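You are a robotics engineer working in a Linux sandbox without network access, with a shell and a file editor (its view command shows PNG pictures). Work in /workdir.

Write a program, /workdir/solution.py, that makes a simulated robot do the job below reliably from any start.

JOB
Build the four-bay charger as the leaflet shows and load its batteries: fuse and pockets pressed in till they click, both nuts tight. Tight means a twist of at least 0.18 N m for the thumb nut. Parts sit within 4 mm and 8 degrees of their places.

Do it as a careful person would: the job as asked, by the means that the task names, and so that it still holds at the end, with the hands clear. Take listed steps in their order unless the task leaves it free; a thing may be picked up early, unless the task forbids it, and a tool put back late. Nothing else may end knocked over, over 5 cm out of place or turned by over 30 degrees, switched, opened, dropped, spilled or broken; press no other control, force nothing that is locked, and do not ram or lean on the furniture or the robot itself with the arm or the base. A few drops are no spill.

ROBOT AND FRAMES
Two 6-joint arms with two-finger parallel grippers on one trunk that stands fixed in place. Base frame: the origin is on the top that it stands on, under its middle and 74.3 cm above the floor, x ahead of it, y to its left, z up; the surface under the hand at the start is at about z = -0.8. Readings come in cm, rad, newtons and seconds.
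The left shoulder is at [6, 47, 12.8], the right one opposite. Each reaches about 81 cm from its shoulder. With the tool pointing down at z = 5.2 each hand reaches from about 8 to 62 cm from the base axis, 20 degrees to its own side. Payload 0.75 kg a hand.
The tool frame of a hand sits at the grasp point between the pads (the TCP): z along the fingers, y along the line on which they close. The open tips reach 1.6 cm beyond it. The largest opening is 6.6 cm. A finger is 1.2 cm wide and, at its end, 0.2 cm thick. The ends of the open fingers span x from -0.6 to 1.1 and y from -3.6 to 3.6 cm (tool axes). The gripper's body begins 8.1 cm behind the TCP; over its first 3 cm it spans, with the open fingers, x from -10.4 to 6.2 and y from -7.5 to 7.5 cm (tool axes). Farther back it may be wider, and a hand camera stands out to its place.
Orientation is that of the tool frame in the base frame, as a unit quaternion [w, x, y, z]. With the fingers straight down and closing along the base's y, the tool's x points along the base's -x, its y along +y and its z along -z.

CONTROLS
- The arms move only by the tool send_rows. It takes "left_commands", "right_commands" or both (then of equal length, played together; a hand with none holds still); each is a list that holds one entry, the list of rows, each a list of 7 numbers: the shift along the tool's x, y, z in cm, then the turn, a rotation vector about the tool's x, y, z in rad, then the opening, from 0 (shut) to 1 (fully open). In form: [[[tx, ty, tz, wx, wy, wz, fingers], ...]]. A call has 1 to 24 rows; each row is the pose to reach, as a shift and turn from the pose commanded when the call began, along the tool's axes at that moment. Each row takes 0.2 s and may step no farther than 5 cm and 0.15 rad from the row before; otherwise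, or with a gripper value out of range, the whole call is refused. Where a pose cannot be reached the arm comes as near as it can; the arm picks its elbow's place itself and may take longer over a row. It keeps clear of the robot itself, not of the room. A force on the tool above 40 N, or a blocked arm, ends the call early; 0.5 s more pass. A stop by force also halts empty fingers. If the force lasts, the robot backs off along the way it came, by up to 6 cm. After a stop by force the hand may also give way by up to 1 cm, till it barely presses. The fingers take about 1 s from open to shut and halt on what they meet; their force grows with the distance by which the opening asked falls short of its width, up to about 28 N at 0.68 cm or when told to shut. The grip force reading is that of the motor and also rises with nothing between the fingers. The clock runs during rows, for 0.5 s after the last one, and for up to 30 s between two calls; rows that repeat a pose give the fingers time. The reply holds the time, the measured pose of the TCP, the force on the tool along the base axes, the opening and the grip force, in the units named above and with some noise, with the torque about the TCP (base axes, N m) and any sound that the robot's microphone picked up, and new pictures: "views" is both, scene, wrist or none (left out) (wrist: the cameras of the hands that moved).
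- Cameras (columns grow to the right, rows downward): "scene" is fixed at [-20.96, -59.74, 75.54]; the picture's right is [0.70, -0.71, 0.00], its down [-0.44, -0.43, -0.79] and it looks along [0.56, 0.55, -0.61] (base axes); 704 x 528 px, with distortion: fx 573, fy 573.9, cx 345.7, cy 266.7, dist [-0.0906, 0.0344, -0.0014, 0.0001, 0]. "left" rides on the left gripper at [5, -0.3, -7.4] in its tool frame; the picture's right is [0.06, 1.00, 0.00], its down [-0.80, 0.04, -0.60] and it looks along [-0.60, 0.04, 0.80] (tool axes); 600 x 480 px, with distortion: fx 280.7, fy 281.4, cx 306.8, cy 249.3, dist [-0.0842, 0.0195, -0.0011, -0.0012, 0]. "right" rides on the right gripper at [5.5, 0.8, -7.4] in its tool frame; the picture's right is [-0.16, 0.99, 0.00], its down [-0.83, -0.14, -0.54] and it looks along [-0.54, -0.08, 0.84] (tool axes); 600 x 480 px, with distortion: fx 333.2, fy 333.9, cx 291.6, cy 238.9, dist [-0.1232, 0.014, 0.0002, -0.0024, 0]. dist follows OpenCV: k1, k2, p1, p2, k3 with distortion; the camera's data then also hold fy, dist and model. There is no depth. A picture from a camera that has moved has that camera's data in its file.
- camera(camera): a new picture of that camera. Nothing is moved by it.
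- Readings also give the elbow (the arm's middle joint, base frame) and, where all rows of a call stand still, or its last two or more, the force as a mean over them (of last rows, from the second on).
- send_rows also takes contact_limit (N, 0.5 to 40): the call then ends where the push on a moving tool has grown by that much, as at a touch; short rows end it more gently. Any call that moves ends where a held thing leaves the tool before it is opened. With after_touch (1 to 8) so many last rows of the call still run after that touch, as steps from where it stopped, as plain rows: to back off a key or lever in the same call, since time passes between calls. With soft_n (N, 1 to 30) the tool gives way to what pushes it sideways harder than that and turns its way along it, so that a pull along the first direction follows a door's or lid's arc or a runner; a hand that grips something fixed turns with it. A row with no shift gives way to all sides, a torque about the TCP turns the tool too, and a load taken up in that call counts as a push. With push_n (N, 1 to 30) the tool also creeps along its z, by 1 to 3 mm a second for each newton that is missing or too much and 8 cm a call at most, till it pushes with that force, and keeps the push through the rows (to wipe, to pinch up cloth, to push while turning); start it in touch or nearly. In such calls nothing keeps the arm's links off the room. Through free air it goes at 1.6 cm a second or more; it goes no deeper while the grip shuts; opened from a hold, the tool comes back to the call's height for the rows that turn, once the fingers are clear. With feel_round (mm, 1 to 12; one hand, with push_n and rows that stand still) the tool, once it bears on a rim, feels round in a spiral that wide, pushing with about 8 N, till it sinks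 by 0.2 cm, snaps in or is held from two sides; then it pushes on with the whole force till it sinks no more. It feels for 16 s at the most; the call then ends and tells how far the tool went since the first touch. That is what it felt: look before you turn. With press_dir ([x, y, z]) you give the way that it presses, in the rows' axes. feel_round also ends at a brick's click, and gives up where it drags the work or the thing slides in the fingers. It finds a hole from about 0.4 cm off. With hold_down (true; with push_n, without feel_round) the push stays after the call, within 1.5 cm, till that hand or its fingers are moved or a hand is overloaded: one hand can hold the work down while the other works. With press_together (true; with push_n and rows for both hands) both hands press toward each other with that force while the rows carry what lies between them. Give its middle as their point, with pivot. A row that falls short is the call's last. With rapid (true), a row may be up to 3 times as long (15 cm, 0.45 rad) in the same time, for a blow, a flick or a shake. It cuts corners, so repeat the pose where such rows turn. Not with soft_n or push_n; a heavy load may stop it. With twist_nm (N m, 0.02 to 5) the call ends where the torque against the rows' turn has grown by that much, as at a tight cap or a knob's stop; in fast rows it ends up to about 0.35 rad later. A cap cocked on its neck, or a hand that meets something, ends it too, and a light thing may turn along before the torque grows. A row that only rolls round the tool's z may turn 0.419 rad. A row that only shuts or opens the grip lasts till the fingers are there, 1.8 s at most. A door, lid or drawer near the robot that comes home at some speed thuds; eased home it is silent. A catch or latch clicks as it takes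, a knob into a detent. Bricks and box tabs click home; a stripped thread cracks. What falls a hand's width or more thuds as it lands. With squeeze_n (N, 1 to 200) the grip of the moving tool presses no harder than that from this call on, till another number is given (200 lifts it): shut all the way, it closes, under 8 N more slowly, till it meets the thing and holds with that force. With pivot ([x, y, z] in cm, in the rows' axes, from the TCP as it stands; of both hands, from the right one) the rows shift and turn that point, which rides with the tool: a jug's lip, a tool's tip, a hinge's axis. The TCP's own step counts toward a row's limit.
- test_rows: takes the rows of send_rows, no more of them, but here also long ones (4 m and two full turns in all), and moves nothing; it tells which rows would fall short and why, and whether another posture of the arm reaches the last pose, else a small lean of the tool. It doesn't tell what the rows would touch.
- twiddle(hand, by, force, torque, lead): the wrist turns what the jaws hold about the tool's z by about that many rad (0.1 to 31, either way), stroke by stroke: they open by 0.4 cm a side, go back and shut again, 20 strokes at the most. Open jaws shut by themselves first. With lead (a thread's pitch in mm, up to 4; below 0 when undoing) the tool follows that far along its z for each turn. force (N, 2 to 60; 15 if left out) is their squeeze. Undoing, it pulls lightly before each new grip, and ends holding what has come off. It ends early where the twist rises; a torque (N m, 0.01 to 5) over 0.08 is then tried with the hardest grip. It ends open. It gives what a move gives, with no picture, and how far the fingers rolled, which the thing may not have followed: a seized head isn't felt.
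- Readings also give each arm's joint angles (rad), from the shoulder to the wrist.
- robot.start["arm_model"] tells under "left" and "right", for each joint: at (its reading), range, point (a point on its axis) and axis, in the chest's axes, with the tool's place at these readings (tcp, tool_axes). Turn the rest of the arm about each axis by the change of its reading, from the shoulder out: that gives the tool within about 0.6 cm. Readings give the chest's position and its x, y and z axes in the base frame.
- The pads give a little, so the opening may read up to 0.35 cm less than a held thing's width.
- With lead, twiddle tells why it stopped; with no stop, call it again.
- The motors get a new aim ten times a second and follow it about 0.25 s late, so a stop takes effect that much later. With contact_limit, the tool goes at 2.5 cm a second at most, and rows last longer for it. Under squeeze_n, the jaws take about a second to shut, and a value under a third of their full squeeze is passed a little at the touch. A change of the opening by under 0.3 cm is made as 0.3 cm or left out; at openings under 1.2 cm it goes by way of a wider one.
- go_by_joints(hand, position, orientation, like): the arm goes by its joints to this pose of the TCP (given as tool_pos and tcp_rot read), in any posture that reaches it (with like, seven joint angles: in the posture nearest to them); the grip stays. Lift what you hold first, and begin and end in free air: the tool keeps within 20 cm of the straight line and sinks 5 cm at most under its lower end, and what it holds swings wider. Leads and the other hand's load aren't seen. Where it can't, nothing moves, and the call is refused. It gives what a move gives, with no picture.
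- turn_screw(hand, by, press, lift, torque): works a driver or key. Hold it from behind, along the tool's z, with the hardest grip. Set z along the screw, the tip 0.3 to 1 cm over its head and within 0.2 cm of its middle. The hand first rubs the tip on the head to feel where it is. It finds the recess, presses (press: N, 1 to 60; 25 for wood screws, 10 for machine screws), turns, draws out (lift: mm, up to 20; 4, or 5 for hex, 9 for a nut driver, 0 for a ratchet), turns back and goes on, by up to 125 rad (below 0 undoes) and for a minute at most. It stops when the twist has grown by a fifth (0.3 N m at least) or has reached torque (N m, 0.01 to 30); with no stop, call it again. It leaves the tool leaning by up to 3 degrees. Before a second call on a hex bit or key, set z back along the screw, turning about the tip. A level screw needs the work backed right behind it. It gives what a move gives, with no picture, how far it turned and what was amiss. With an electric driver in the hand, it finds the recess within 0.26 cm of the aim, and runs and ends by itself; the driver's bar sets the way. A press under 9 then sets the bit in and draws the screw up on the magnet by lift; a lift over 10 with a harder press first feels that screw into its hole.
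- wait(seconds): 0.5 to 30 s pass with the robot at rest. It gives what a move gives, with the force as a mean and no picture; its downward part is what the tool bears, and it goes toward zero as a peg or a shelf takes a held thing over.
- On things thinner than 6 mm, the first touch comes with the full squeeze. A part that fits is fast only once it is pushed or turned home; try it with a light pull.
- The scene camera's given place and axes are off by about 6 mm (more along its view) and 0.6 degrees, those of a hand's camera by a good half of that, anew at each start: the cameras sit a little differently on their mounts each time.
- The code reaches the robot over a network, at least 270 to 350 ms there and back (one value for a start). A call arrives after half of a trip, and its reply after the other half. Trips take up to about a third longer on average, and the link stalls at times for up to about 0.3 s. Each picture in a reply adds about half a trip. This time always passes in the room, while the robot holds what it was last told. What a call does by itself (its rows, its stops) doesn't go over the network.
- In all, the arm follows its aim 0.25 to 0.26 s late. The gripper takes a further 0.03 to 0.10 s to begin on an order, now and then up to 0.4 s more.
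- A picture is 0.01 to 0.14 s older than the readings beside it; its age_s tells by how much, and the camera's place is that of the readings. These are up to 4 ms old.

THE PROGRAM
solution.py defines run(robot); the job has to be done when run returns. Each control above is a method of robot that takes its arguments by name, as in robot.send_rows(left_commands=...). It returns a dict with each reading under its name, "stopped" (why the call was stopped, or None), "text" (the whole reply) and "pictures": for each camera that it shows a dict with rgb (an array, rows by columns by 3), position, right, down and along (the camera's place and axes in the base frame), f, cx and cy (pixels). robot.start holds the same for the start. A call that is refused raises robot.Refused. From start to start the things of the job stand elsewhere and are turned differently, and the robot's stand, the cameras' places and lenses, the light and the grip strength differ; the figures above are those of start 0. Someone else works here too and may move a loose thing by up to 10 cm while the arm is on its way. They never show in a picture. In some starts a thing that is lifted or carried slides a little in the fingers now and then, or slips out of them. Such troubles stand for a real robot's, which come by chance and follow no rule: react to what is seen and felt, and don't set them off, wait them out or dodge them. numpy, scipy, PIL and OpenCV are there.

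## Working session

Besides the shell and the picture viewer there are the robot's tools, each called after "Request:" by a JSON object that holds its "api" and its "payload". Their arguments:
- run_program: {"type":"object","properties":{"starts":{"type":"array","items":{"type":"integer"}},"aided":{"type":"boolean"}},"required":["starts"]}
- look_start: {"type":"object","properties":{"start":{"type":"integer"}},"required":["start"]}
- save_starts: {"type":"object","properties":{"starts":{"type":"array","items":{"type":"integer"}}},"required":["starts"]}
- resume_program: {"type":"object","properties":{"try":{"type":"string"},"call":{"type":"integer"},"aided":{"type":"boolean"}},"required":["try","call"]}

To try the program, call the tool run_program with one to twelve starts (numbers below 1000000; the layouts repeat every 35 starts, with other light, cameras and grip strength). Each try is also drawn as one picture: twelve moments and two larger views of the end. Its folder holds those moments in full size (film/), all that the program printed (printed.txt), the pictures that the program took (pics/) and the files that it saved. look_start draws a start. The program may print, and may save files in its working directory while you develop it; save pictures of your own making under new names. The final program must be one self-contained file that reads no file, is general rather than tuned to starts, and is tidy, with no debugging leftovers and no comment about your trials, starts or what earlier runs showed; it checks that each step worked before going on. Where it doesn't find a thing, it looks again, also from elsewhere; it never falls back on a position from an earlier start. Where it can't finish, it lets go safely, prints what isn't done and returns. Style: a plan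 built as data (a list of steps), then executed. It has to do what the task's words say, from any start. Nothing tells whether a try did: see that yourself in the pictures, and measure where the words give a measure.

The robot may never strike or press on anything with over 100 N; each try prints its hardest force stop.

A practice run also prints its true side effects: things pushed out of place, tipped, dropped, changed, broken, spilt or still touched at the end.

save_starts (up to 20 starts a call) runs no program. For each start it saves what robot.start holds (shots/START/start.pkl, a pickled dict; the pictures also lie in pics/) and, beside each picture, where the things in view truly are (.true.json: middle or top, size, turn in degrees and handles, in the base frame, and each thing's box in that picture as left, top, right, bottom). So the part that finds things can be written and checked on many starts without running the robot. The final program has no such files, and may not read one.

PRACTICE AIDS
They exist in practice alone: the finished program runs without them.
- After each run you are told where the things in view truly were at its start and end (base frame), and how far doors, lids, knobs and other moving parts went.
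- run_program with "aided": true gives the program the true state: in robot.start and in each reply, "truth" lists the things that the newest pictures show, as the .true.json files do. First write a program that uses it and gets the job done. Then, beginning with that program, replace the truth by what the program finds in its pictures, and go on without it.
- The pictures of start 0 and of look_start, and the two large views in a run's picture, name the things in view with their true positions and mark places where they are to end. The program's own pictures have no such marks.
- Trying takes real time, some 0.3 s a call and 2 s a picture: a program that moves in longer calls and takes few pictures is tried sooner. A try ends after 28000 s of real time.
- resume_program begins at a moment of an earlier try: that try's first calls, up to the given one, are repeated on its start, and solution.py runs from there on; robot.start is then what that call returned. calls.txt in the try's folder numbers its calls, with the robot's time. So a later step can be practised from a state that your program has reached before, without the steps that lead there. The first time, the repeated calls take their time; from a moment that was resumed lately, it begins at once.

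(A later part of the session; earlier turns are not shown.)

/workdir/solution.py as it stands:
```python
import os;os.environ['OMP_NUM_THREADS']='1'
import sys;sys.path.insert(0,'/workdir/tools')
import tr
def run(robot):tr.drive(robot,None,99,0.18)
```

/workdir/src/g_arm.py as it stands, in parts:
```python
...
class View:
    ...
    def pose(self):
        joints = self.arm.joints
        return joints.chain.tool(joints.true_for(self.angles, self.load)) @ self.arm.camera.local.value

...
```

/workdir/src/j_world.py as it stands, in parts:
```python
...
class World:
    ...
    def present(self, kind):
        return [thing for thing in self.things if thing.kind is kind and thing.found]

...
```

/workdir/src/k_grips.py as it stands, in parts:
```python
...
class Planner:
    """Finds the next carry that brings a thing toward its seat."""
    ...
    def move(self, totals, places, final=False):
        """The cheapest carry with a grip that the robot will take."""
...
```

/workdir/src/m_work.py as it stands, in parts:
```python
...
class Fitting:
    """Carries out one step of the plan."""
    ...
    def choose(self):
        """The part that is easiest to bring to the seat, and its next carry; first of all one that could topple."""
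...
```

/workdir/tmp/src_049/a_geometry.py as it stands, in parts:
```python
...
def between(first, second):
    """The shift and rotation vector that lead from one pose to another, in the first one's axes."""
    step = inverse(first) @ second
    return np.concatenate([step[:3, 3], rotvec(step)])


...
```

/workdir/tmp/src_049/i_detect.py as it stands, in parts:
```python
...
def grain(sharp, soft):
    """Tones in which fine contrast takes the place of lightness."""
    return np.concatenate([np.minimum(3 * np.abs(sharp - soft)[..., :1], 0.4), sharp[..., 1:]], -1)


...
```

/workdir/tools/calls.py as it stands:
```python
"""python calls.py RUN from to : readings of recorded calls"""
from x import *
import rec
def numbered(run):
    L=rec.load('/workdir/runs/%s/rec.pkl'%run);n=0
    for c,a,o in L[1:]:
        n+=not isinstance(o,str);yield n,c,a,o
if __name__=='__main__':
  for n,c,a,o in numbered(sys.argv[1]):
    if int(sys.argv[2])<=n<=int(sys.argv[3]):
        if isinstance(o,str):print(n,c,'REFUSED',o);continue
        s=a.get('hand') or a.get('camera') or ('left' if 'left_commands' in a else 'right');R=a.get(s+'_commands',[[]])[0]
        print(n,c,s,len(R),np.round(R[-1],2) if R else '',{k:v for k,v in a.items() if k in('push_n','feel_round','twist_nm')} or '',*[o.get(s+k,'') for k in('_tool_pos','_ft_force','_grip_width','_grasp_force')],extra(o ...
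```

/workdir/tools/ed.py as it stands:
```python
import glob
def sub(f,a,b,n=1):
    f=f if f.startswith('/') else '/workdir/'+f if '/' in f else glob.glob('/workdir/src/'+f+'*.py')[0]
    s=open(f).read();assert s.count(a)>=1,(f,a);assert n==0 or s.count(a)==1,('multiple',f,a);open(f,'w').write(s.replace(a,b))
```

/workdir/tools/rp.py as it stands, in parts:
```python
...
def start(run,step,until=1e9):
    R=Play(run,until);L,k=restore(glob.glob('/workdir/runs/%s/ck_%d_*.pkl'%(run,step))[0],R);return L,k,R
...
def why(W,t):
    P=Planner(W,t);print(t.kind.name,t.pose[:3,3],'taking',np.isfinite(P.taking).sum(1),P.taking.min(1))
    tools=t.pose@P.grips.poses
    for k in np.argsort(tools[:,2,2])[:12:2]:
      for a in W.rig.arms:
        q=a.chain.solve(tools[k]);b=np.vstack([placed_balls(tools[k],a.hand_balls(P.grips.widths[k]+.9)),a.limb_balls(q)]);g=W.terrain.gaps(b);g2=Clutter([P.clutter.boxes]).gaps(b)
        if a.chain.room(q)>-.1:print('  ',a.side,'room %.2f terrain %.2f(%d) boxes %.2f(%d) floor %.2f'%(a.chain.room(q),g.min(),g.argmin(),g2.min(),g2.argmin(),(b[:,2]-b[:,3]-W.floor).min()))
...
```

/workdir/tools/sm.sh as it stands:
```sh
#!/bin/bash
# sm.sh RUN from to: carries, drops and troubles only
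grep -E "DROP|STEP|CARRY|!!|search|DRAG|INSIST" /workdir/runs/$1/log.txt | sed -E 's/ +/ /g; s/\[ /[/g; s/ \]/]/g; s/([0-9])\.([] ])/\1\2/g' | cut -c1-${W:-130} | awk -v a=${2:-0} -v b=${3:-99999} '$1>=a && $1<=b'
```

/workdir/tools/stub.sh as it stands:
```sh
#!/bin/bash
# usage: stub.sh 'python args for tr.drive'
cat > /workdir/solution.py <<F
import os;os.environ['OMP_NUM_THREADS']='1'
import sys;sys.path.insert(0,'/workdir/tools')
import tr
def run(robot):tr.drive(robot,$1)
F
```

```bash
cd /workdir/tools && export OMP_NUM_THREADS=1 && python3 - <<'E'
from ed import sub
sub('i_d','''            layers.append(grain(found, cv2.GaussianBlur(found, (0, 0), 1.3)) if self.grainy else found)''','''            layers.append(grain(found, cv2.GaussianBlur(found, (0, 0), 1.3)) * paler if self.grainy else found)''')
sub('i_d','''        layers = []
        for bearing''','''        layers, paler = [], np.float32([1, 0.5, 0.5])    # a grainy thing's colour shows from one side only
        for bearing''')
E
cat > t_ch.py <<'E'
"""first choice of every step from the checkpoints of some runs"""
from rp import *
import os
Arm.may_reach=lambda s,t:True
Arm.borne=False
for run in os.environ['RUNS'].split():
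    out=[]
    for k in range(19):
        try:L,_,R=start(run,k)
        except IndexError:continue
        L.world.terrain.doubt=0
        F=Fitting(L,PLAN[k])
        try:F.choose();out.append('%d:%.1f%s'%(k,F.move.cost,'' if F.move.final else 'v'))
        except Trouble as e:out.append('%d:NONE'%k)
    print(run,' '.join(out),flush=True)
E
(RUNS="049_start70 049_start71 049_start72" python3 - < t_ch.py > /tmp/o1 2>&1 &  RUNS="049_start79 049_start76 049_start80" python3 - < t_ch.py > /tmp/o2 2>&1; wait); cat /tmp/o1 /tmp/o2; for r in 70 71 72 79 76 80; do grep -A12 STEP ../runs/049_start$r/log.txt | awk '/STEP/{s=$3;f=1} /CARRY/&&f{printf "%s:%s ",s,$NF;f=0}'; echo; done
```

```text
049_start70 0:4.0 1:3.0 2:3.1 3:3.2 4:6.0v 5:6.1 6:3.0 7:14.6v 8:3.1 9:8.1v 10:10.3v 11:11.3v 12:12.1v 13:14.7v 14:18.0v 15:3.8 16:4.9 17:7.6v 18:7.6v
049_start71 0:3.2 1:3.4 2:3.6 3:4.1 4:4.5 5:3.3 6:3.5 7:13.5v 8:3.4 9:7.4v 10:7.7v 11:11.6v 12:11.7v 13:12.3v 14:13.4v 15:5.7 16:3.8 17:3.9 18:3.3
049_start72 0:3.8 1:4.3 2:4.5 3:4.8 4:3.4 5:3.3 6:3.3 7:18.3v 8:3.8 9:4.2 10:3.7 11:11.8v 12:11.7v 13:12.3v 14:13.9v 15:3.6 16:3.3 17:3.2 18:3.0
049_start79 0:4.1 1:3.2 2:3.4 3:3.6 4:3.2 5:3.2 6:3.2 7:68.7v 8:3.5 9:3.7 10:NONE 11:11.9v 12:13.0v 13:12.2v 14:12.4v 15:3.2 16:2.9 17:3.1 18:2.9
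049_start76 0:3.1 1:3.1 2:3.1 3:NONE
049_start80 0:4.0 1:3.3 2:3.5 3:3.8 4:3.5 5:3.2 6:3.5 7:13.2v 8:3.4 9:6.9v 10:4.1 11:11.4v 12:11.4v 13:11.7v 14:13.3v 15:3.8 16:3.4 17:3.2 18:3.1
0:4.0 1:3.0 2:3.1 3:3.2 4:6.0 5:6.1 6:3.0 7:14.6 8:3.1 9:8.1 10:10.3 11:11.3 12:12.1 13:14.7 14:18.0 15:3.8 16:4.9 17:7.6 18:7.6 
0:3.2 1:3.4 2:3.6 3:4.1 4:4.5 5:3.3 6:3.5 7:13.5 8:3.4 9:7.4 10:7.7 11:11.6 12:11.7 13:12.3 14:13.4 15:5.7 16:3.8 17:3.9 18:3.3 
0:3.8 1:4.3 2:4.5 3:4.8 4:3.4 5:3.3 6:3.3 7:18.3 8:3.8 9:4.2 10:3.7 11:11.8 12:11.7 13:12.3 14:13.9 15:3.6 16:3.3 17:3.2 18:3.0 
0:4.1 1:3.2 2:3.4 3:3.6 4:3.2 5:3.2 6:3.2 7:68.7 8:3.5 9:3.7 10:7.9 11:11.9 12:13.0 13:12.2 14:12.4 15:3.2 16:2.9 17:3.1 18:2.9 
0:3.1 1:3.1 2:3.1 3:19.6 
0:4.0 1:3.3 2:3.5 3:3.8 4:3.5 5:3.2 6:3.5 7:13.2 8:3.4 9:6.9 10:4.1 11:11.4 12:11.4 13:11.7 14:13.3 15:3.8 16:3.4 17:3.2 18:3.1 
```

```bash
cd /workdir/tools && export OMP_NUM_THREADS=1 && ./sm.sh 049_start76 0 | head -40; cat > /tmp/t.py <<'E'
from rp import *
Arm.may_reach=lambda s,t:True
Arm.borne=False
L,k,R=start('049_start76',3);W=L.world
for t in W.present(CARD): print(t.fitted,t.pose[:3,3].round(1),t.pose[:3,2].round(2),between(W.chassis.pose,t.pose).round(2))
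t=[t for t in W.present(CARD) if not t.fitted][0]
for d in (0,0.3,0.6,1):
    W.terrain.doubt=d
    for ask in (0,1):
        P=Planner(W,t,askew=ask);print(d,ask,np.isfinite(P.taking).sum(1),P.taking.min(1),P.grips.widths[P.taking.argmin(1)])
why(W,t)
E
python3 - < /tmp/t.py
```

```text
 101 STEP 0
 101 CARRY card left final from [45 21] tilt 8 8 w0.79 cost 3.1
 137 STEP 1
 137 CARRY card left final from [43 18] tilt 1 0 w0.79 cost 3.1
 150 DROP card [33 20 17]
 153 !! The card: it slipped in the fingers.
 224 search 0.66 [66 -21 -0] [1 -0 0] T[-4 1 1] t89 | 0.60 [66 -21 -0] [1 0 0] T[-4 0 2] t89
 224 CARRY card left final from [47 24] tilt 2 0 w0.79 cost 3.0
 255 STEP 2
 255 CARRY card left final from [41 15] tilt 0 0 w0.79 cost 3.1
 287 STEP 3
 287 !! The card: no grip brings it to its seat.
 287 !! The card: no grip brings it to its seat.
 287 CARRY card right via [29 0] from [68 -19] tilt 38 53 w4.61 cost 19.6
 296 !! The card: the fingers did not get hold of it.
 315 search 0.64 [68 -21 -1] [1 0 0] T[-4 -3 -7] t89 | 0.64 [68 -21 -1] [1 0 0] T[-4 -3 -6] t89
 315 !! The card: no grip brings it to its seat.
 316 !! The card: no grip brings it to its seat.
 316 DRAG
 341 search 0.66 [66 -20 -1] [1 0 0] T[-4 -1 -4] t89 | 0.65 [66 -20 -1] [1 0 0] T[-4 -1 -4] t89
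 341 !! The card: no grip brings it to its seat.
 359 search 0.61 [66 -20 -1] [-1 -0 0] T[-3 -1 -6] t89 | 0.61 [66 -20 -1] [-1 -0 0] T[-3 -1 -6] t89
 359 CARRY card right via [26 2] from [67 -19] tilt 30 30 w3.95 cost 24.4
 381 CARRY card left final from [26 2] tilt 45 45 w4.54 cost 11.4
 416 !! The card: it came down on the rim.
 437 CARRY card left final from [33 44] tilt 19 44 w4.44 cost 5.4
 462 !! The card: it came down on the rim.
 483 CARRY card left final from [33 44] tilt 19 45 w4.44 cost 7.3
 523 !! The card: it came down on the rim.
 545 CARRY card left final from [33 44] tilt 19 45 w4.48 cost 10.3
 581 !! The card: it came down on the rim.
 603 CARRY card left final from [33 44] tilt 19 45 w4.48 cost 11.9
 628 !! The card: it came down on the rim.
True [20.6 27.9 -0.1] [-0.01  0.    1.  ] [-2.79 -3.44  0.86  0.    0.   -0.01]
False [ 68.  -19.5  -0.3] [-0.8  -0.6   0.02] [-25.05  59.79   0.55  -2.1   -0.21  -2.14]
True [17.8 26.6 -0.1] [-0.01  0.    1.  ] [ 0.35 -3.44  0.85  0.01  0.01 -0.  ]
True [23.4 29.2 -0.1] [0. 0. 1.] [-5.92 -3.39  0.89  0.   -0.01 -0.02]
0 0 [0 0] [inf inf] [0.79 0.79]
0 1 [0 5] [  inf 10.16] [0.79 4.61]
0.3 0 [0 0] [inf inf] [0.79 0.79]
0.3 1 [0 8] [ inf 7.67] [0.79 4.61]
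0.6 0 [0 0] [inf inf] [0.79 0.79]
0.6 1 [0 9] [ inf 7.39] [0.79 4.61]
1 0 [0 0] [inf inf] [0.79 0.79]
1 1 [ 0 17] [ inf 7.26] [0.79 4.61]
card [ 68.01 -19.45  -0.33] taking [0 0] [inf inf]
```

```bash
cd /workdir/tools && ./stub.sh "None,99,0" && rm -rf ../tmp/src_050 && cp -r ../src ../tmp/src_050 && df -h /workdir | tail -1
```

```text
/dev/vda        252G   27G   55G  33% /
```

Request:
{"api": "run_program", "payload": {"starts": [75,77,81,82,83,84,85,86,87,88,89,108], "aided": true}}

```text
start 75: the program ran to its end; ended at 2114 s after 977 calls; force stops 0; side effects: none; picture: runs/050_start75/film.png
truly, at the start (base frame, cm): charger chassis middle [29.7, -0.2, 3.1], turned -86.0 degrees; power supply middle [12.8, 5.3, 1.2], turned 87.0 degrees; circuit card middle [48.5, 11.1, 2.1], turned 69.0 degrees; circuit card middle [47.2, 7.9, 2.1], turned 69.0 degrees; circuit card middle [45.9, 4.6, 2.1], turned 69.0 degrees; circuit card middle [44.6, 1.3, 2.1], turned 69.0 degrees; cooling fan middle [16.2, -22.2, 1.5], turned 8.0 degrees; capacitor middle [57.6, -22.5, 1.2], turned -20.0 degrees; charger cover middle [47.6, 38.6, 3.3], turned -149.0 degrees; training pack middle [29.2, -35.3, 3.7], turned 114.0 degrees; training pack middle [33.3, -33.5, 3.7], turned 114.0 degrees; training pack middle [37.3, -31.6, 3.7], turned 114.0 degrees; training pack middle [41.4, -29.8, 3.7], turned 114.0 degrees; fuse middle [22.6, -31.1, 0.0], turned -98.0 degrees; thumb nut middle [13.2, -2.0, 0.3], turned 148.0 degrees; thumb nut middle [46.2, -22.6, 0.3], turned -83.0 degrees
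truly, at the end (base frame, cm): charger chassis middle [29.9, 2.5, 3.1], turned -88.0 degrees; power supply middle [33.5, 5.3, 2.0], turned 92.0 degrees; circuit card middle [26.3, 8.2, 2.3], turned 92.0 degrees; circuit card middle [26.4, 5.1, 2.3], turned 92.0 degrees; circuit card middle [26.5, 2.0, 2.3], turned 92.0 degrees; circuit card middle [26.6, -1.1, 2.3], turned 92.0 degrees; charger cover middle [29.8, 2.4, 4.1], turned -88.0 degrees; training pack middle [29.2, -35.3, 3.7], turned 114.0 degrees; training pack middle [33.3, -33.5, 3.7], turned 114.0 degrees; training pack middle [37.3, -31.6, 3.7], turned 114.0 degrees; training pack middle [41.4, -29.8, 3.7], turned 114.0 degrees; thumb nut middle [13.3, 17.7, 0.3], turned 137.0 degrees; thumb nut middle [46.2, -22.6, 0.3], turned -83.0 degrees; battery pocket middle [29.0, 26.6, 0.7], turned 120.0 degrees; battery pocket middle [43.7, 18.3, 0.7], turned -157.0 degrees; battery pocket middle [21.2, 32.1, 0.7], turned -88.0 degrees
405 The cover: it slipped in the fingers.
480 The nut: it came down on the rim.
GAVE UP at step 9 the nut could not be fitted
cpu 159

start 77: the program ran to its end; ended at 2406 s after 1205 calls; force stops 0; side effects: none; picture: runs/050_start77/film.png
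truly, at the start (base frame, cm): charger chassis middle [26.8, 13.8, 2.9], turned -84.0 degrees; power supply middle [30.3, -6.0, 1.0], turned -137.0 degrees; circuit card middle [40.1, 26.4, 1.8], turned 81.0 degrees; circuit card middle [39.6, 23.0, 1.8], turned 81.0 degrees; circuit card middle [39.1, 19.7, 1.8], turned 81.0 degrees; circuit card middle [39.6, 17.4, 1.8], turned -95.0 degrees; cooling fan middle [48.0, -11.7, 1.3], turned 168.0 degrees; capacitor middle [38.5, 5.9, 1.0], turned 24.0 degrees; charger cover middle [34.9, 55.8, 3.0], turned -76.0 degrees; training pack middle [27.1, -24.1, 3.4], turned 90.0 degrees; training pack middle [31.4, -24.1, 3.4], turned 90.0 degrees; training pack middle [35.7, -24.1, 3.4], turned 90.0 degrees; training pack middle [40.1, -24.1, 3.4], turned 90.0 degrees; fuse middle [40.3, 1.9, -0.2], turned -92.0 degrees; thumb nut middle [41.8, -11.0, 0.1], turned -115.0 degrees; thumb nut middle [23.3, 0.5, 0.1], turned -137.0 degrees
truly, at the end (base frame, cm): charger chassis middle [26.1, 14.2, 2.9], turned -88.0 degrees; charger cover middle [26.1, 14.2, 3.8], turned 92.0 degrees; training pack middle [30.3, 18.3, 8.9], turned -88.0 degrees; training pack middle [21.4, 17.9, 8.9], turned -88.0 degrees; training pack middle [30.7, 10.5, 8.9], turned -88.0 degrees; training pack middle [21.8, 10.2, 8.9], turned -88.0 degrees; thumb nut middle [26.5, 5.9, 5.9], turned 1.0 degrees; thumb nut middle [25.8, 22.5, 5.9], turned -175.0 degrees; battery pocket middle [21.8, 10.2, 6.0], turned -88.0 degrees; battery pocket middle [21.5, 17.9, 6.0], turned 92.0 degrees; battery pocket middle [30.6, 10.5, 6.0], turned 92.0 degrees; battery pocket middle [30.3, 18.2, 6.0], turned -88.0 degrees; copper sleeve middle [24.3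, -51.6, 2.1], turned -116.0 degrees; clamp disc middle [33.9, -45.6, 0.1], turned -101.0 degrees; insulator middle [42.6, -41.0, 0.3], turned -89.0 degrees; knurled collar middle [36.9, -33.5, 0.1], turned 67.0 degrees
DONE
cpu 193

start 81: the program ran to its end; ended at 2994 s after 1672 calls; force stops 0; side effects: none; picture: runs/050_start81/film.png
truly, at the start (base frame, cm): charger chassis middle [34.4, 3.2, 3.5], turned -80.0 degrees; power supply middle [23.0, 23.7, 1.6], turned -88.0 degrees; circuit card middle [48.5, 12.1, 2.4], turned 97.0 degrees; circuit card middle [49.0, 8.7, 2.4], turned -84.0 degrees; circuit card middle [49.4, 5.3, 2.4], turned 97.0 degrees; circuit card middle [49.9, 2.0, 2.4], turned 97.0 degrees; cooling fan middle [20.1, 11.0, 1.9], turned -148.0 degrees; capacitor middle [46.6, -7.7, 1.6], turned -176.0 degrees; charger cover middle [42.0, 26.8, 3.6], turned -81.0 degrees; training pack middle [21.4, -33.5, 4.0], turned 99.0 degrees; training pack middle [25.7, -32.8, 4.0], turned 99.0 degrees; training pack middle [30.0, -32.1, 4.0], turned 99.0 degrees; training pack middle [34.3, -31.3, 4.0], turned 99.0 degrees; fuse middle [25.5, -14.2, 0.4], turned 6.0 degrees; thumb nut middle [33.8, -12.6, 0.7], turned -163.0 degrees; thumb nut middle [13.6, -4.4, 0.7], turned 149.0 degrees
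truly, at the end (base frame, cm): charger chassis middle [33.7, 2.7, 3.5], turned -86.0 degrees; charger cover middle [33.7, 2.6, 4.4], turned 94.0 degrees; training pack middle [37.8, 6.9, 9.5], turned -86.0 degrees; training pack middle [38.4, -0.8, 9.5], turned -86.0 degrees; training pack middle [29.0, 6.2, 9.5], turned -86.0 degrees; training pack middle [29.6, -1.5, 9.5], turned -86.0 degrees; thumb nut middle [33.0, 11.0, 6.5], turned 161.0 degrees; battery pocket middle [29.6, -1.6, 6.6], turned -86.0 degrees; battery pocket middle [37.9, 6.8, 6.6], turned 94.0 degrees; battery pocket middle [29.0, 6.2, 6.6], turned 95.0 degrees; battery pocket middle [38.5, -0.9, 6.6], turned 95.0 degrees; knurled collar middle [37.2, -47.5, 0.7], turned 92.0 degrees; cross hub middle [24.8, -47.1, 0.9], turned -72.0 degrees; battery holder middle [27.8, -32.4, 1.0], turned 10.0 degrees; loading coil middle [49.9, -42.5, 2.6], turned 58.0 degrees; copper sleeve middle [28.8, -62.5, 2.4], turned -105.0 degrees
231 The power supply: it slipped in the fingers.
456 The cover: it came down on the rim.
488 The cover: something is in the way over its seat.
DONE
cpu 239

start 82: the program ran to its end; ended at 2362 s after 1232 calls; force stops 0; side effects: none; picture: runs/050_start82/film.png
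truly, at the start (base frame, cm): charger chassis middle [22.0, 6.9, 3.6], turned -85.0 degrees; power supply middle [12.1, 33.3, 1.6], turned -142.0 degrees; circuit card middle [33.1, 19.0, 2.5], turned 104.0 degrees; circuit card middle [33.9, 15.6, 2.5], turned 104.0 degrees; circuit card middle [34.8, 12.1, 2.5], turned 106.0 degrees; circuit card middle [34.4, 9.7, 2.5], turned 101.0 degrees; cooling fan middle [19.1, -8.0, 1.9], turned -21.0 degrees; capacitor middle [9.4, -8.5, 1.6], turned 67.0 degrees; charger cover middle [36.3, 43.5, 3.7], turned 173.0 degrees; training pack middle [25.8, -25.7, 4.2], turned 90.0 degrees; training pack middle [30.3, -25.7, 4.2], turned 90.0 degrees; training pack middle [34.9, -25.7, 4.2], turned 90.0 degrees; fuse middle [30.0, -6.8, 0.3], turned 149.0 degrees; thumb nut middle [35.5, -16.2, 0.7], turned -18.0 degrees; battery pocket middle [1.6, 12.8, 1.1], turned 42.0 degrees; battery pocket middle [26.7, 33.0, 1.1], turned -21.0 degrees
truly, at the end (base frame, cm): charger chassis middle [21.8, 6.9, 3.6], turned -85.0 degrees; charger cover middle [21.8, 6.9, 4.5], turned -84.0 degrees; training pack middle [26.0, 11.4, 9.9], turned -85.0 degrees; training pack middle [16.8, 10.5, 9.9], turned -85.0 degrees; training pack middle [26.9, 3.4, 9.9], turned -84.0 degrees; training pack middle [17.6, 2.4, 9.9], turned -85.0 degrees; thumb nut middle [22.6, -1.7, 6.7], turned 9.0 degrees; thumb nut middle [21.0, 15.6, 6.7], turned 24.0 degrees; battery pocket middle [16.8, 10.5, 6.8], turned 96.0 degrees; battery pocket middle [17.6, 2.4, 6.8], turned 95.0 degrees; battery pocket middle [26.0, 11.4, 6.8], turned -85.0 degrees; battery pocket middle [26.9, 3.3, 6.8], turned 95.0 degrees; loading coil middle [34.6, -40.4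, 2.4], turned 131.0 degrees; knurled collar middle [28.6, -44.1, 0.6], turned 78.0 degrees; insulator middle [40.5, -46.3, 0.8], turned -42.0 degrees; clamp disc middle [25.5, -50.5, 0.6], turned -71.0 degrees
226 The power supply: the left arm does not get there.
423 The cover: it is not where it was.
461 The cover: it came down on the rim.
DONE
cpu 236

start 83: the program ran to its end; ended at 2466 s after 1282 calls; force stops 0; side effects: none; picture: runs/050_start83/film.png
truly, at the start (base frame, cm): charger chassis middle [31.5, -7.9, 2.9], turned -99.0 degrees; power supply middle [47.7, 13.8, 0.9], turned -42.0 degrees; circuit card middle [46.0, 5.0, 1.8], turned 83.0 degrees; circuit card middle [45.6, 1.5, 1.8], turned 83.0 degrees; circuit card middle [45.6, -0.8, 1.8], turned 80.0 degrees; circuit card middle [43.9, -4.2, 1.8], turned 79.0 degrees; cooling fan middle [40.2, -21.4, 1.2], turned -90.0 degrees; capacitor middle [17.7, -33.2, 1.0], turned 76.0 degrees; charger cover middle [46.8, 36.7, 3.0], turned -156.0 degrees; training pack middle [24.1, -38.4, 3.5], turned 75.0 degrees; training pack middle [28.6, -39.6, 3.5], turned -105.0 degrees; training pack middle [33.0, -40.7, 3.5], turned 75.0 degrees; training pack middle [37.4, -41.9, 3.5], turned 75.0 degrees; fuse middle [12.5, -5.9, -0.3], turned -27.0 degrees; thumb nut middle [45.9, -29.2, 0.0], turned 116.0 degrees; thumb nut middle [24.9, -31.0, 0.0], turned -175.0 degrees
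truly, at the end (base frame, cm): charger chassis middle [30.7, -8.3, 2.9], turned -98.0 degrees; charger cover middle [30.6, -8.2, 3.8], turned 82.0 degrees; training pack middle [35.7, -4.8, 9.3], turned -97.0 degrees; training pack middle [26.6, -3.5, 9.3], turned -97.0 degrees; training pack middle [34.7, -12.9, 9.3], turned -97.0 degrees; training pack middle [25.5, -11.6, 9.3], turned -98.0 degrees; thumb nut middle [29.5, -17.0, 6.1], turned -89.0 degrees; thumb nut middle [31.8, 0.4, 6.1], turned -18.0 degrees; battery pocket middle [35.8, -4.8, 6.2], turned 82.0 degrees; battery pocket middle [25.4, -11.7, 6.2], turned 82.0 degrees; battery pocket middle [26.5, -3.6, 6.2], turned -97.0 degrees; battery pocket middle [34.7, -12.9, 6.2], turned -98.0 degrees; loading coil middle [37.8, -52.6, 1.7], turned 136.0 degrees; battery holder middle [30.7, -40.1, 0.3], turned -15.0 degrees; cross hub middle [21.4, -52.8, 0.1], turned -55.0 degrees; insulator middle [43.2, -60.0, 0.1], turned -35.0 degrees
916 The pocket: it is not where it was.
DONE
cpu 246

start 84: the program ran to its end; ended at 2518 s after 1235 calls; force stops 0; side effects: none; picture: runs/050_start84/film.png
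truly, at the start (base frame, cm): charger chassis middle [18.2, -0.1, 3.6], turned -177.0 degrees; power supply middle [26.5, -20.3, 1.5], turned -80.0 degrees; circuit card middle [40.8, 2.6, 2.4], turned 116.0 degrees; circuit card middle [42.5, -0.8, 2.4], turned 116.0 degrees; circuit card middle [43.1, -3.3, 2.4], turned 117.0 degrees; circuit card middle [44.4, -6.7, 2.4], turned 120.0 degrees; cooling fan middle [17.7, -23.1, 1.8], turned -98.0 degrees; capacitor middle [13.4, -18.7, 1.5], turned 173.0 degrees; charger cover middle [43.3, 24.3, 3.7], turned -86.0 degrees; training pack middle [44.4, -31.9, 4.2], turned 121.0 degrees; training pack middle [48.5, -29.3, 4.2], turned 123.0 degrees; training pack middle [52.6, -26.7, 4.2], turned 123.0 degrees; training pack middle [56.7, -24.1, 4.2], turned 125.0 degrees; fuse middle [27.6, -31.3, 0.2], turned -43.0 degrees; thumb nut middle [50.4, -0.2, 0.5], turned 33.0 degrees; thumb nut middle [40.6, -40.4, 0.5], turned -152.0 degrees
truly, at the end (base frame, cm): charger chassis middle [18.0, 0.3, 3.6], turned 179.0 degrees; charger cover middle [18.1, 0.3, 4.6], turned 0.0 degrees; training pack middle [22.4, -4.6, 10.3], turned 180.0 degrees; training pack middle [22.5, 5.3, 10.3], turned 180.0 degrees; training pack middle [13.8, -4.6, 10.3], turned 180.0 degrees; training pack middle [13.9, 5.2, 10.3], turned 180.0 degrees; thumb nut middle [8.8, 0.3, 6.9], turned 148.0 degrees; battery pocket middle [13.8, 5.2, 7.1], turned 0.0 degrees; battery pocket middle [22.4, -4.7, 7.1], turned 180.0 degrees; battery pocket middle [13.7, -4.7, 7.1], turned 179.0 degrees; battery pocket middle [22.4, 5.2, 7.1], turned 0.0 degrees; cross hub middle [29.0, -50.7, 0.5], turned -46.0 degrees; knurled collar middle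 [36.1, -51.3, 0.3], turned 60.0 degrees; loading coil middle [47.8, -42.3, 2.1], turned 123.0 degrees; copper sleeve middle [35.0, -61.1, 2.2], turned -63.0 degrees; clamp disc middle [43.9, -60.2, 0.3], turned -67.0 degrees
614 The nut: the fingers came down on something.
DONE
cpu 238

start 85: the program ran to its end; ended at 3269 s after 2047 calls; force stops 0; side effects: none; picture: runs/050_start85/film.png
truly, at the start (base frame, cm): charger chassis middle [27.2, -12.5, 3.4], turned -94.0 degrees; power supply middle [21.4, 10.8, 1.5], turned 104.0 degrees; circuit card middle [40.5, -11.9, 2.4], turned 88.0 degrees; circuit card middle [40.7, -14.0, 2.4], turned 86.0 degrees; circuit card middle [40.2, -18.8, 2.4], turned 88.0 degrees; circuit card middle [40.1, -22.2, 2.4], turned 88.0 degrees; cooling fan middle [42.8, -30.3, 1.8], turned 23.0 degrees; capacitor middle [15.0, -35.2, 1.6], turned 127.0 degrees; charger cover middle [54.8, 21.1, 3.6], turned 103.0 degrees; training pack middle [20.4, -47.1, 4.0], turned 95.0 degrees; training pack middle [24.8, -46.7, 4.0], turned 92.0 degrees; training pack middle [29.2, -46.4, 4.0], turned 95.0 degrees; training pack middle [33.6, -46.0, 4.0], turned 95.0 degrees; fuse middle [46.8, -38.7, 0.3], turned 18.0 degrees; thumb nut middle [39.8, 13.6, 0.7], turned 40.0 degrees; thumb nut middle [25.1, -36.7, 0.7], turned -71.0 degrees
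truly, at the end (base frame, cm): charger chassis middle [27.0, -12.7, 3.4], turned -93.0 degrees; charger cover middle [27.0, -12.7, 4.3], turned 86.0 degrees; training pack middle [22.1, -16.4, 9.6], turned -93.0 degrees; training pack middle [31.2, -16.9, 9.6], turned -94.0 degrees; training pack middle [22.7, -8.4, 9.6], turned -93.0 degrees; training pack middle [31.6, -9.1, 9.6], turned -94.0 degrees; thumb nut middle [26.5, -21.1, 6.5], turned 141.0 degrees; thumb nut middle [27.5, -4.3, 6.5], turned 22.0 degrees; battery pocket middle [31.7, -9.1, 6.6], turned -94.0 degrees; battery pocket middle [22.7, -8.5, 6.6], turned 86.0 degrees; battery pocket middle [31.2, -16.9, 6.6], turned -93.0 degrees; battery pocket middle [22.2, -16.3, 6.6], turned 87.0 degrees; battery holder middle [27.0, -46.6, 0.9], turned 4.0 degrees; fuse holder middle [36.9, -31.5, 0.8], turned -47.0 degrees; loading coil middle [40.9, -60.3, 2.4], turned 46.0 degrees; new display middle [41.2, 61.8, 2.5], turned -94.0 degrees
428 The nut: it is not where it was.
DONE
cpu 256

start 86: the program ran to its end; ended at 2456 s after 1243 calls; force stops 0; side effects: none; picture: runs/050_start86/film.png
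truly, at the start (base frame, cm): charger chassis middle [31.4, 1.1, 3.4], turned -95.0 degrees; power supply middle [13.4, -22.6, 1.3], turned 176.0 degrees; circuit card middle [46.4, -5.3, 2.2], turned 98.0 degrees; circuit card middle [46.4, -8.6, 2.2], turned 90.0 degrees; circuit card middle [47.2, -10.7, 2.2], turned 95.0 degrees; circuit card middle [47.5, -14.4, 2.2], turned 95.0 degrees; cooling fan middle [29.8, -33.9, 1.6], turned 114.0 degrees; capacitor middle [11.9, -14.1, 1.4], turned 17.0 degrees; charger cover middle [46.2, 27.6, 3.5], turned -89.0 degrees; training pack middle [36.0, -29.1, 4.0], turned 98.0 degrees; training pack middle [40.8, -28.5, 4.0], turned 98.0 degrees; training pack middle [45.5, -27.8, 4.0], turned 98.0 degrees; training pack middle [50.2, -27.2, 4.0], turned 98.0 degrees; fuse middle [27.1, -17.4, 0.0], turned -165.0 degrees; thumb nut middle [45.6, 6.8, 0.4], turned 158.0 degrees; thumb nut middle [29.3, -29.3, 0.4], turned 137.0 degrees
truly, at the end (base frame, cm): charger chassis middle [31.1, 1.1, 3.4], turned -95.0 degrees; charger cover middle [31.2, 1.0, 4.4], turned -95.0 degrees; training pack middle [36.6, 4.8, 10.0], turned -95.0 degrees; training pack middle [26.8, 5.7, 10.0], turned -95.0 degrees; training pack middle [35.6, -3.6, 10.0], turned -96.0 degrees; training pack middle [25.9, -2.8, 10.0], turned -95.0 degrees; thumb nut middle [32.0, 10.2, 6.7], turned -14.0 degrees; thumb nut middle [30.3, -8.0, 6.7], turned -34.0 degrees; battery pocket middle [26.8, 5.6, 6.8], turned -95.0 degrees; battery pocket middle [26.0, -2.8, 6.8], turned 85.0 degrees; battery pocket middle [36.5, 4.7, 6.8], turned 85.0 degrees; battery pocket middle [35.7, -3.7, 6.8], turned 85.0 degrees; knurled collar middle [29.9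, -44.3, 0.2], turned 39.0 degrees; loading coil middle [44.7, -46.5, 2.0], turned 136.0 degrees; cross hub middle [20.4, -46.3, 0.5], turned -128.0 degrees; clamp disc middle [30.8, -56.4, 0.2], turned -107.0 degrees
327 The fuse: it slipped in the fingers.
786 The pocket: it slipped in the fingers.
DONE
cpu 261

start 87: the program ran to its end; ended at 2689 s after 1443 calls; force stops 0; side effects: none; picture: runs/050_start87/film.png
truly, at the start (base frame, cm): charger chassis middle [34.2, -4.3, 3.3], turned -93.0 degrees; power supply middle [27.1, -23.4, 1.4], turned -31.0 degrees; circuit card middle [46.7, 2.1, 2.2], turned 86.0 degrees; circuit card middle [46.9, -0.1, 2.2], turned 81.0 degrees; circuit card middle [46.3, -3.5, 2.2], turned 81.0 degrees; circuit card middle [45.8, -6.9, 2.2], turned 81.0 degrees; cooling fan middle [42.6, -18.8, 1.7], turned 34.0 degrees; capacitor middle [47.2, 14.1, 1.4], turned 179.0 degrees; charger cover middle [44.0, 36.2, 3.4], turned -161.0 degrees; training pack middle [37.0, -33.2, 3.8], turned 62.0 degrees; training pack middle [40.9, -35.3, 3.8], turned 62.0 degrees; training pack middle [44.7, -37.3, 3.8], turned 62.0 degrees; training pack middle [48.5, -39.4, 3.8], turned 60.0 degrees; fuse middle [56.1, -24.9, 0.2], turned 151.0 degrees; thumb nut middle [18.6, -44.1, 0.5], turned -35.0 degrees; thumb nut middle [27.9, -16.7, 0.5], turned -20.0 degrees
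truly, at the end (base frame, cm): charger chassis middle [33.7, -4.1, 3.3], turned -92.0 degrees; charger cover middle [33.8, -4.2, 4.2], turned 88.0 degrees; training pack middle [38.2, -0.4, 9.3], turned -92.0 degrees; training pack middle [29.5, -0.1, 9.3], turned -92.0 degrees; training pack middle [38.0, -8.1, 9.3], turned -92.0 degrees; training pack middle [29.1, -7.9, 9.3], turned -91.0 degrees; thumb nut middle [33.4, -12.4, 6.3], turned 157.0 degrees; thumb nut middle [33.9, 4.2, 6.3], turned -125.0 degrees; battery pocket middle [38.1, -8.2, 6.4], turned 88.0 degrees; battery pocket middle [29.4, -0.2, 6.4], turned -92.0 degrees; battery pocket middle [29.2, -7.9, 6.4], turned 88.0 degrees; battery pocket middle [38.3, -0.4, 6.4], turned 88.0 degrees; knurled collar middle [33.2, -48.5, 0.5], turned 56.0 degrees; loading coil middle [38.2, -53.4, 2.3], turned 62.0 degrees; battery holder middle [42.7, -36.3, 0.8], turned -28.0 degrees; cross hub middle [23.2, -55.5, 0.7], turned -154.0 degrees
1391 The pack: it slipped in the fingers.
DONE
cpu 228

start 88: the program ran to its end; ended at 2695 s after 1532 calls; force stops 0; side effects: none; picture: runs/050_start88/film.png
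truly, at the start (base frame, cm): charger chassis middle [24.8, 3.9, 3.6], turned -179.0 degrees; power supply middle [25.9, 22.8, 1.5], turned -101.0 degrees; circuit card middle [42.7, -1.1, 2.4], turned 111.0 degrees; circuit card middle [44.4, -3.1, 2.4], turned 112.0 degrees; circuit card middle [45.8, -6.5, 2.4], turned 110.0 degrees; circuit card middle [47.2, -10.0, 2.4], turned 112.0 degrees; cooling fan middle [30.0, -16.7, 1.8], turned 171.0 degrees; capacitor middle [30.2, -11.8, 1.6], turned 32.0 degrees; charger cover middle [45.5, 36.5, 3.7], turned -167.0 degrees; training pack middle [31.7, -30.5, 4.2], turned 65.0 degrees; training pack middle [35.9, -32.5, 4.2], turned 65.0 degrees; training pack middle [40.2, -34.5, 4.2], turned 65.0 degrees; training pack middle [44.5, -36.6, 4.2], turned 65.0 degrees; fuse middle [12.9, -21.1, 0.2], turned 167.0 degrees; thumb nut middle [35.8, -7.2, 0.6], turned 160.0 degrees; thumb nut middle [22.9, -6.6, 0.6], turned -81.0 degrees
truly, at the end (base frame, cm): charger chassis middle [24.6, 4.1, 3.6], turned -177.0 degrees; charger cover middle [24.6, 4.1, 4.5], turned -177.0 degrees; training pack middle [29.1, -0.4, 10.2], turned -177.0 degrees; training pack middle [28.6, 9.2, 10.2], turned -176.0 degrees; training pack middle [20.8, -1.0, 10.2], turned -177.0 degrees; training pack middle [20.1, 8.8, 10.2], turned -177.0 degrees; thumb nut middle [15.6, 3.6, 6.9], turned 124.0 degrees; thumb nut middle [33.7, 4.6, 6.9], turned -115.0 degrees; battery pocket middle [20.7, -1.0, 7.0], turned 3.0 degrees; battery pocket middle [28.5, 9.2, 7.0], turned -177.0 degrees; battery pocket middle [20.1, 8.7, 7.0], turned -176.0 degrees; battery pocket middle [29.1, -0.5, 7.0], turned -176.0 degrees; knurled collar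 middle [35.5, -48.4, 0.4], turned 129.0 degrees; cross hub middle [27.0, -41.2, 0.7], turned -121.0 degrees; loading coil middle [46.7, -44.9, 2.2], turned 125.0 degrees; clamp disc middle [31.5, -55.2, 0.4], turned -47.0 degrees
1284 The pocket: no grip brings it to its seat.
DONE
cpu 255

start 89: the program ran to its end; ended at 2789 s after 1314 calls; force stops 0; side effects: none; picture: runs/050_start89/film.png
truly, at the start (base frame, cm): charger chassis middle [26.7, 2.5, 2.8], turned 93.0 degrees; power supply middle [43.3, 16.5, 0.8], turned -19.0 degrees; circuit card middle [44.6, 7.3, 1.7], turned 93.0 degrees; circuit card middle [44.8, 3.6, 1.7], turned 93.0 degrees; circuit card middle [45.0, -0.2, 1.7], turned 93.0 degrees; circuit card middle [45.3, -3.9, 1.7], turned -88.0 degrees; cooling fan middle [33.7, -14.8, 1.1], turned -120.0 degrees; capacitor middle [44.2, -20.9, 0.8], turned 130.0 degrees; charger cover middle [40.0, 33.7, 3.0], turned 106.0 degrees; training pack middle [18.4, -34.7, 3.5], turned 73.0 degrees; training pack middle [23.0, -36.1, 3.5], turned 73.0 degrees; training pack middle [27.5, -37.5, 3.5], turned 72.0 degrees; training pack middle [32.1, -38.9, 3.5], turned 73.0 degrees; fuse middle [24.7, -16.0, -0.5], turned -131.0 degrees; thumb nut middle [46.7, -34.3, -0.1], turned 82.0 degrees; thumb nut middle [45.8, -15.5, -0.1], turned -3.0 degrees
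truly, at the end (base frame, cm): charger chassis middle [26.2, 2.3, 2.8], turned 92.0 degrees; charger cover middle [26.3, 2.3, 3.8], turned -88.0 degrees; training pack middle [31.0, 6.8, 9.5], turned 92.0 degrees; training pack middle [21.3, 6.5, 9.5], turned 92.0 degrees; training pack middle [31.3, -1.8, 9.5], turned 92.0 degrees; training pack middle [21.6, -2.0, 9.5], turned 92.0 degrees; thumb nut middle [26.5, -6.8, 6.2], turned 68.0 degrees; thumb nut middle [25.9, 11.4, 6.2], turned 37.0 degrees; battery pocket middle [31.3, -1.8, 6.3], turned -88.0 degrees; battery pocket middle [21.5, -2.1, 6.3], turned -88.0 degrees; battery pocket middle [21.2, 6.4, 6.3], turned -88.0 degrees; battery pocket middle [31.0, 6.7, 6.3], turned 92.0 degrees; loading coil middle [41.1, -46.9, 1.5], turned 88.0 degrees; knurled collar middle [37.0, -51.9, -0.3], turned 122.0 degrees; battery holder middle [25.2, -36.9, 0.2], turned -17.0 degrees; cross hub middle [23.5, -53.4, -0.1], turned -123.0 degrees
251 The power supply: it came down on the rim.
DONE
cpu 248

start 108: the program ran to its end; ended at 2822 s after 1436 calls; force stops 0; side effects: none; picture: runs/050_start108/film.png
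truly, at the start (base frame, cm): charger chassis middle [32.5, 6.0, 3.6], turned -89.0 degrees; power supply middle [13.2, -13.3, 1.5], turned -105.0 degrees; circuit card middle [49.7, 13.4, 2.5], turned 93.0 degrees; circuit card middle [49.9, 9.5, 2.5], turned 93.0 degrees; circuit card middle [50.8, 4.1, 2.5], turned 87.0 degrees; circuit card middle [50.3, 1.8, 2.5], turned 93.0 degrees; cooling fan middle [30.6, 24.7, 1.8], turned 13.0 degrees; capacitor middle [27.9, -15.1, 1.6], turned -35.0 degrees; charger cover middle [43.5, 36.8, 3.8], turned -86.0 degrees; training pack middle [39.9, -22.5, 4.3], turned 86.0 degrees; training pack middle [44.8, -22.9, 4.3], turned 86.0 degrees; training pack middle [49.8, -23.2, 4.3], turned 86.0 degrees; training pack middle [54.7, -23.5, 4.3], turned 85.0 degrees; fuse middle [13.7, -29.0, 0.2], turned 34.0 degrees; thumb nut middle [42.0, 20.7, 0.5], turned -35.0 degrees; thumb nut middle [13.5, 2.6, 0.5], turned -57.0 degrees
truly, at the end (base frame, cm): charger chassis middle [32.4, 6.1, 3.6], turned -89.0 degrees; charger cover middle [32.3, 6.0, 4.7], turned -89.0 degrees; training pack middle [37.4, 10.6, 10.6], turned -89.0 degrees; training pack middle [27.3, 10.5, 10.6], turned -89.0 degrees; training pack middle [37.5, 1.7, 10.6], turned -89.0 degrees; training pack middle [27.2, 1.6, 10.6], turned -89.0 degrees; thumb nut middle [32.2, 15.5, 7.1], turned -168.0 degrees; thumb nut middle [32.5, -3.4, 7.1], turned -55.0 degrees; battery pocket middle [37.4, 1.7, 7.2], turned 91.0 degrees; battery pocket middle [37.3, 10.5, 7.2], turned 91.0 degrees; battery pocket middle [27.2, 10.4, 7.2], turned 91.0 degrees; battery pocket middle [27.3, 1.6, 7.2], turned -89.0 degrees; knurled collar middle [32.2, -43.3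, 0.3], turned 74.0 degrees; copper sleeve middle [24.3, -52.7, 2.2], turned -126.0 degrees; cross hub middle [22.7, -41.4, 0.5], turned -80.0 degrees; clamp disc middle [39.5, -53.9, 0.4], turned -73.0 degrees
451 The nut: it is not where it was.
1195 The pocket: it slipped in the fingers.
1211 The pocket: no grip brings it to its seat.
DONE
cpu 248
```

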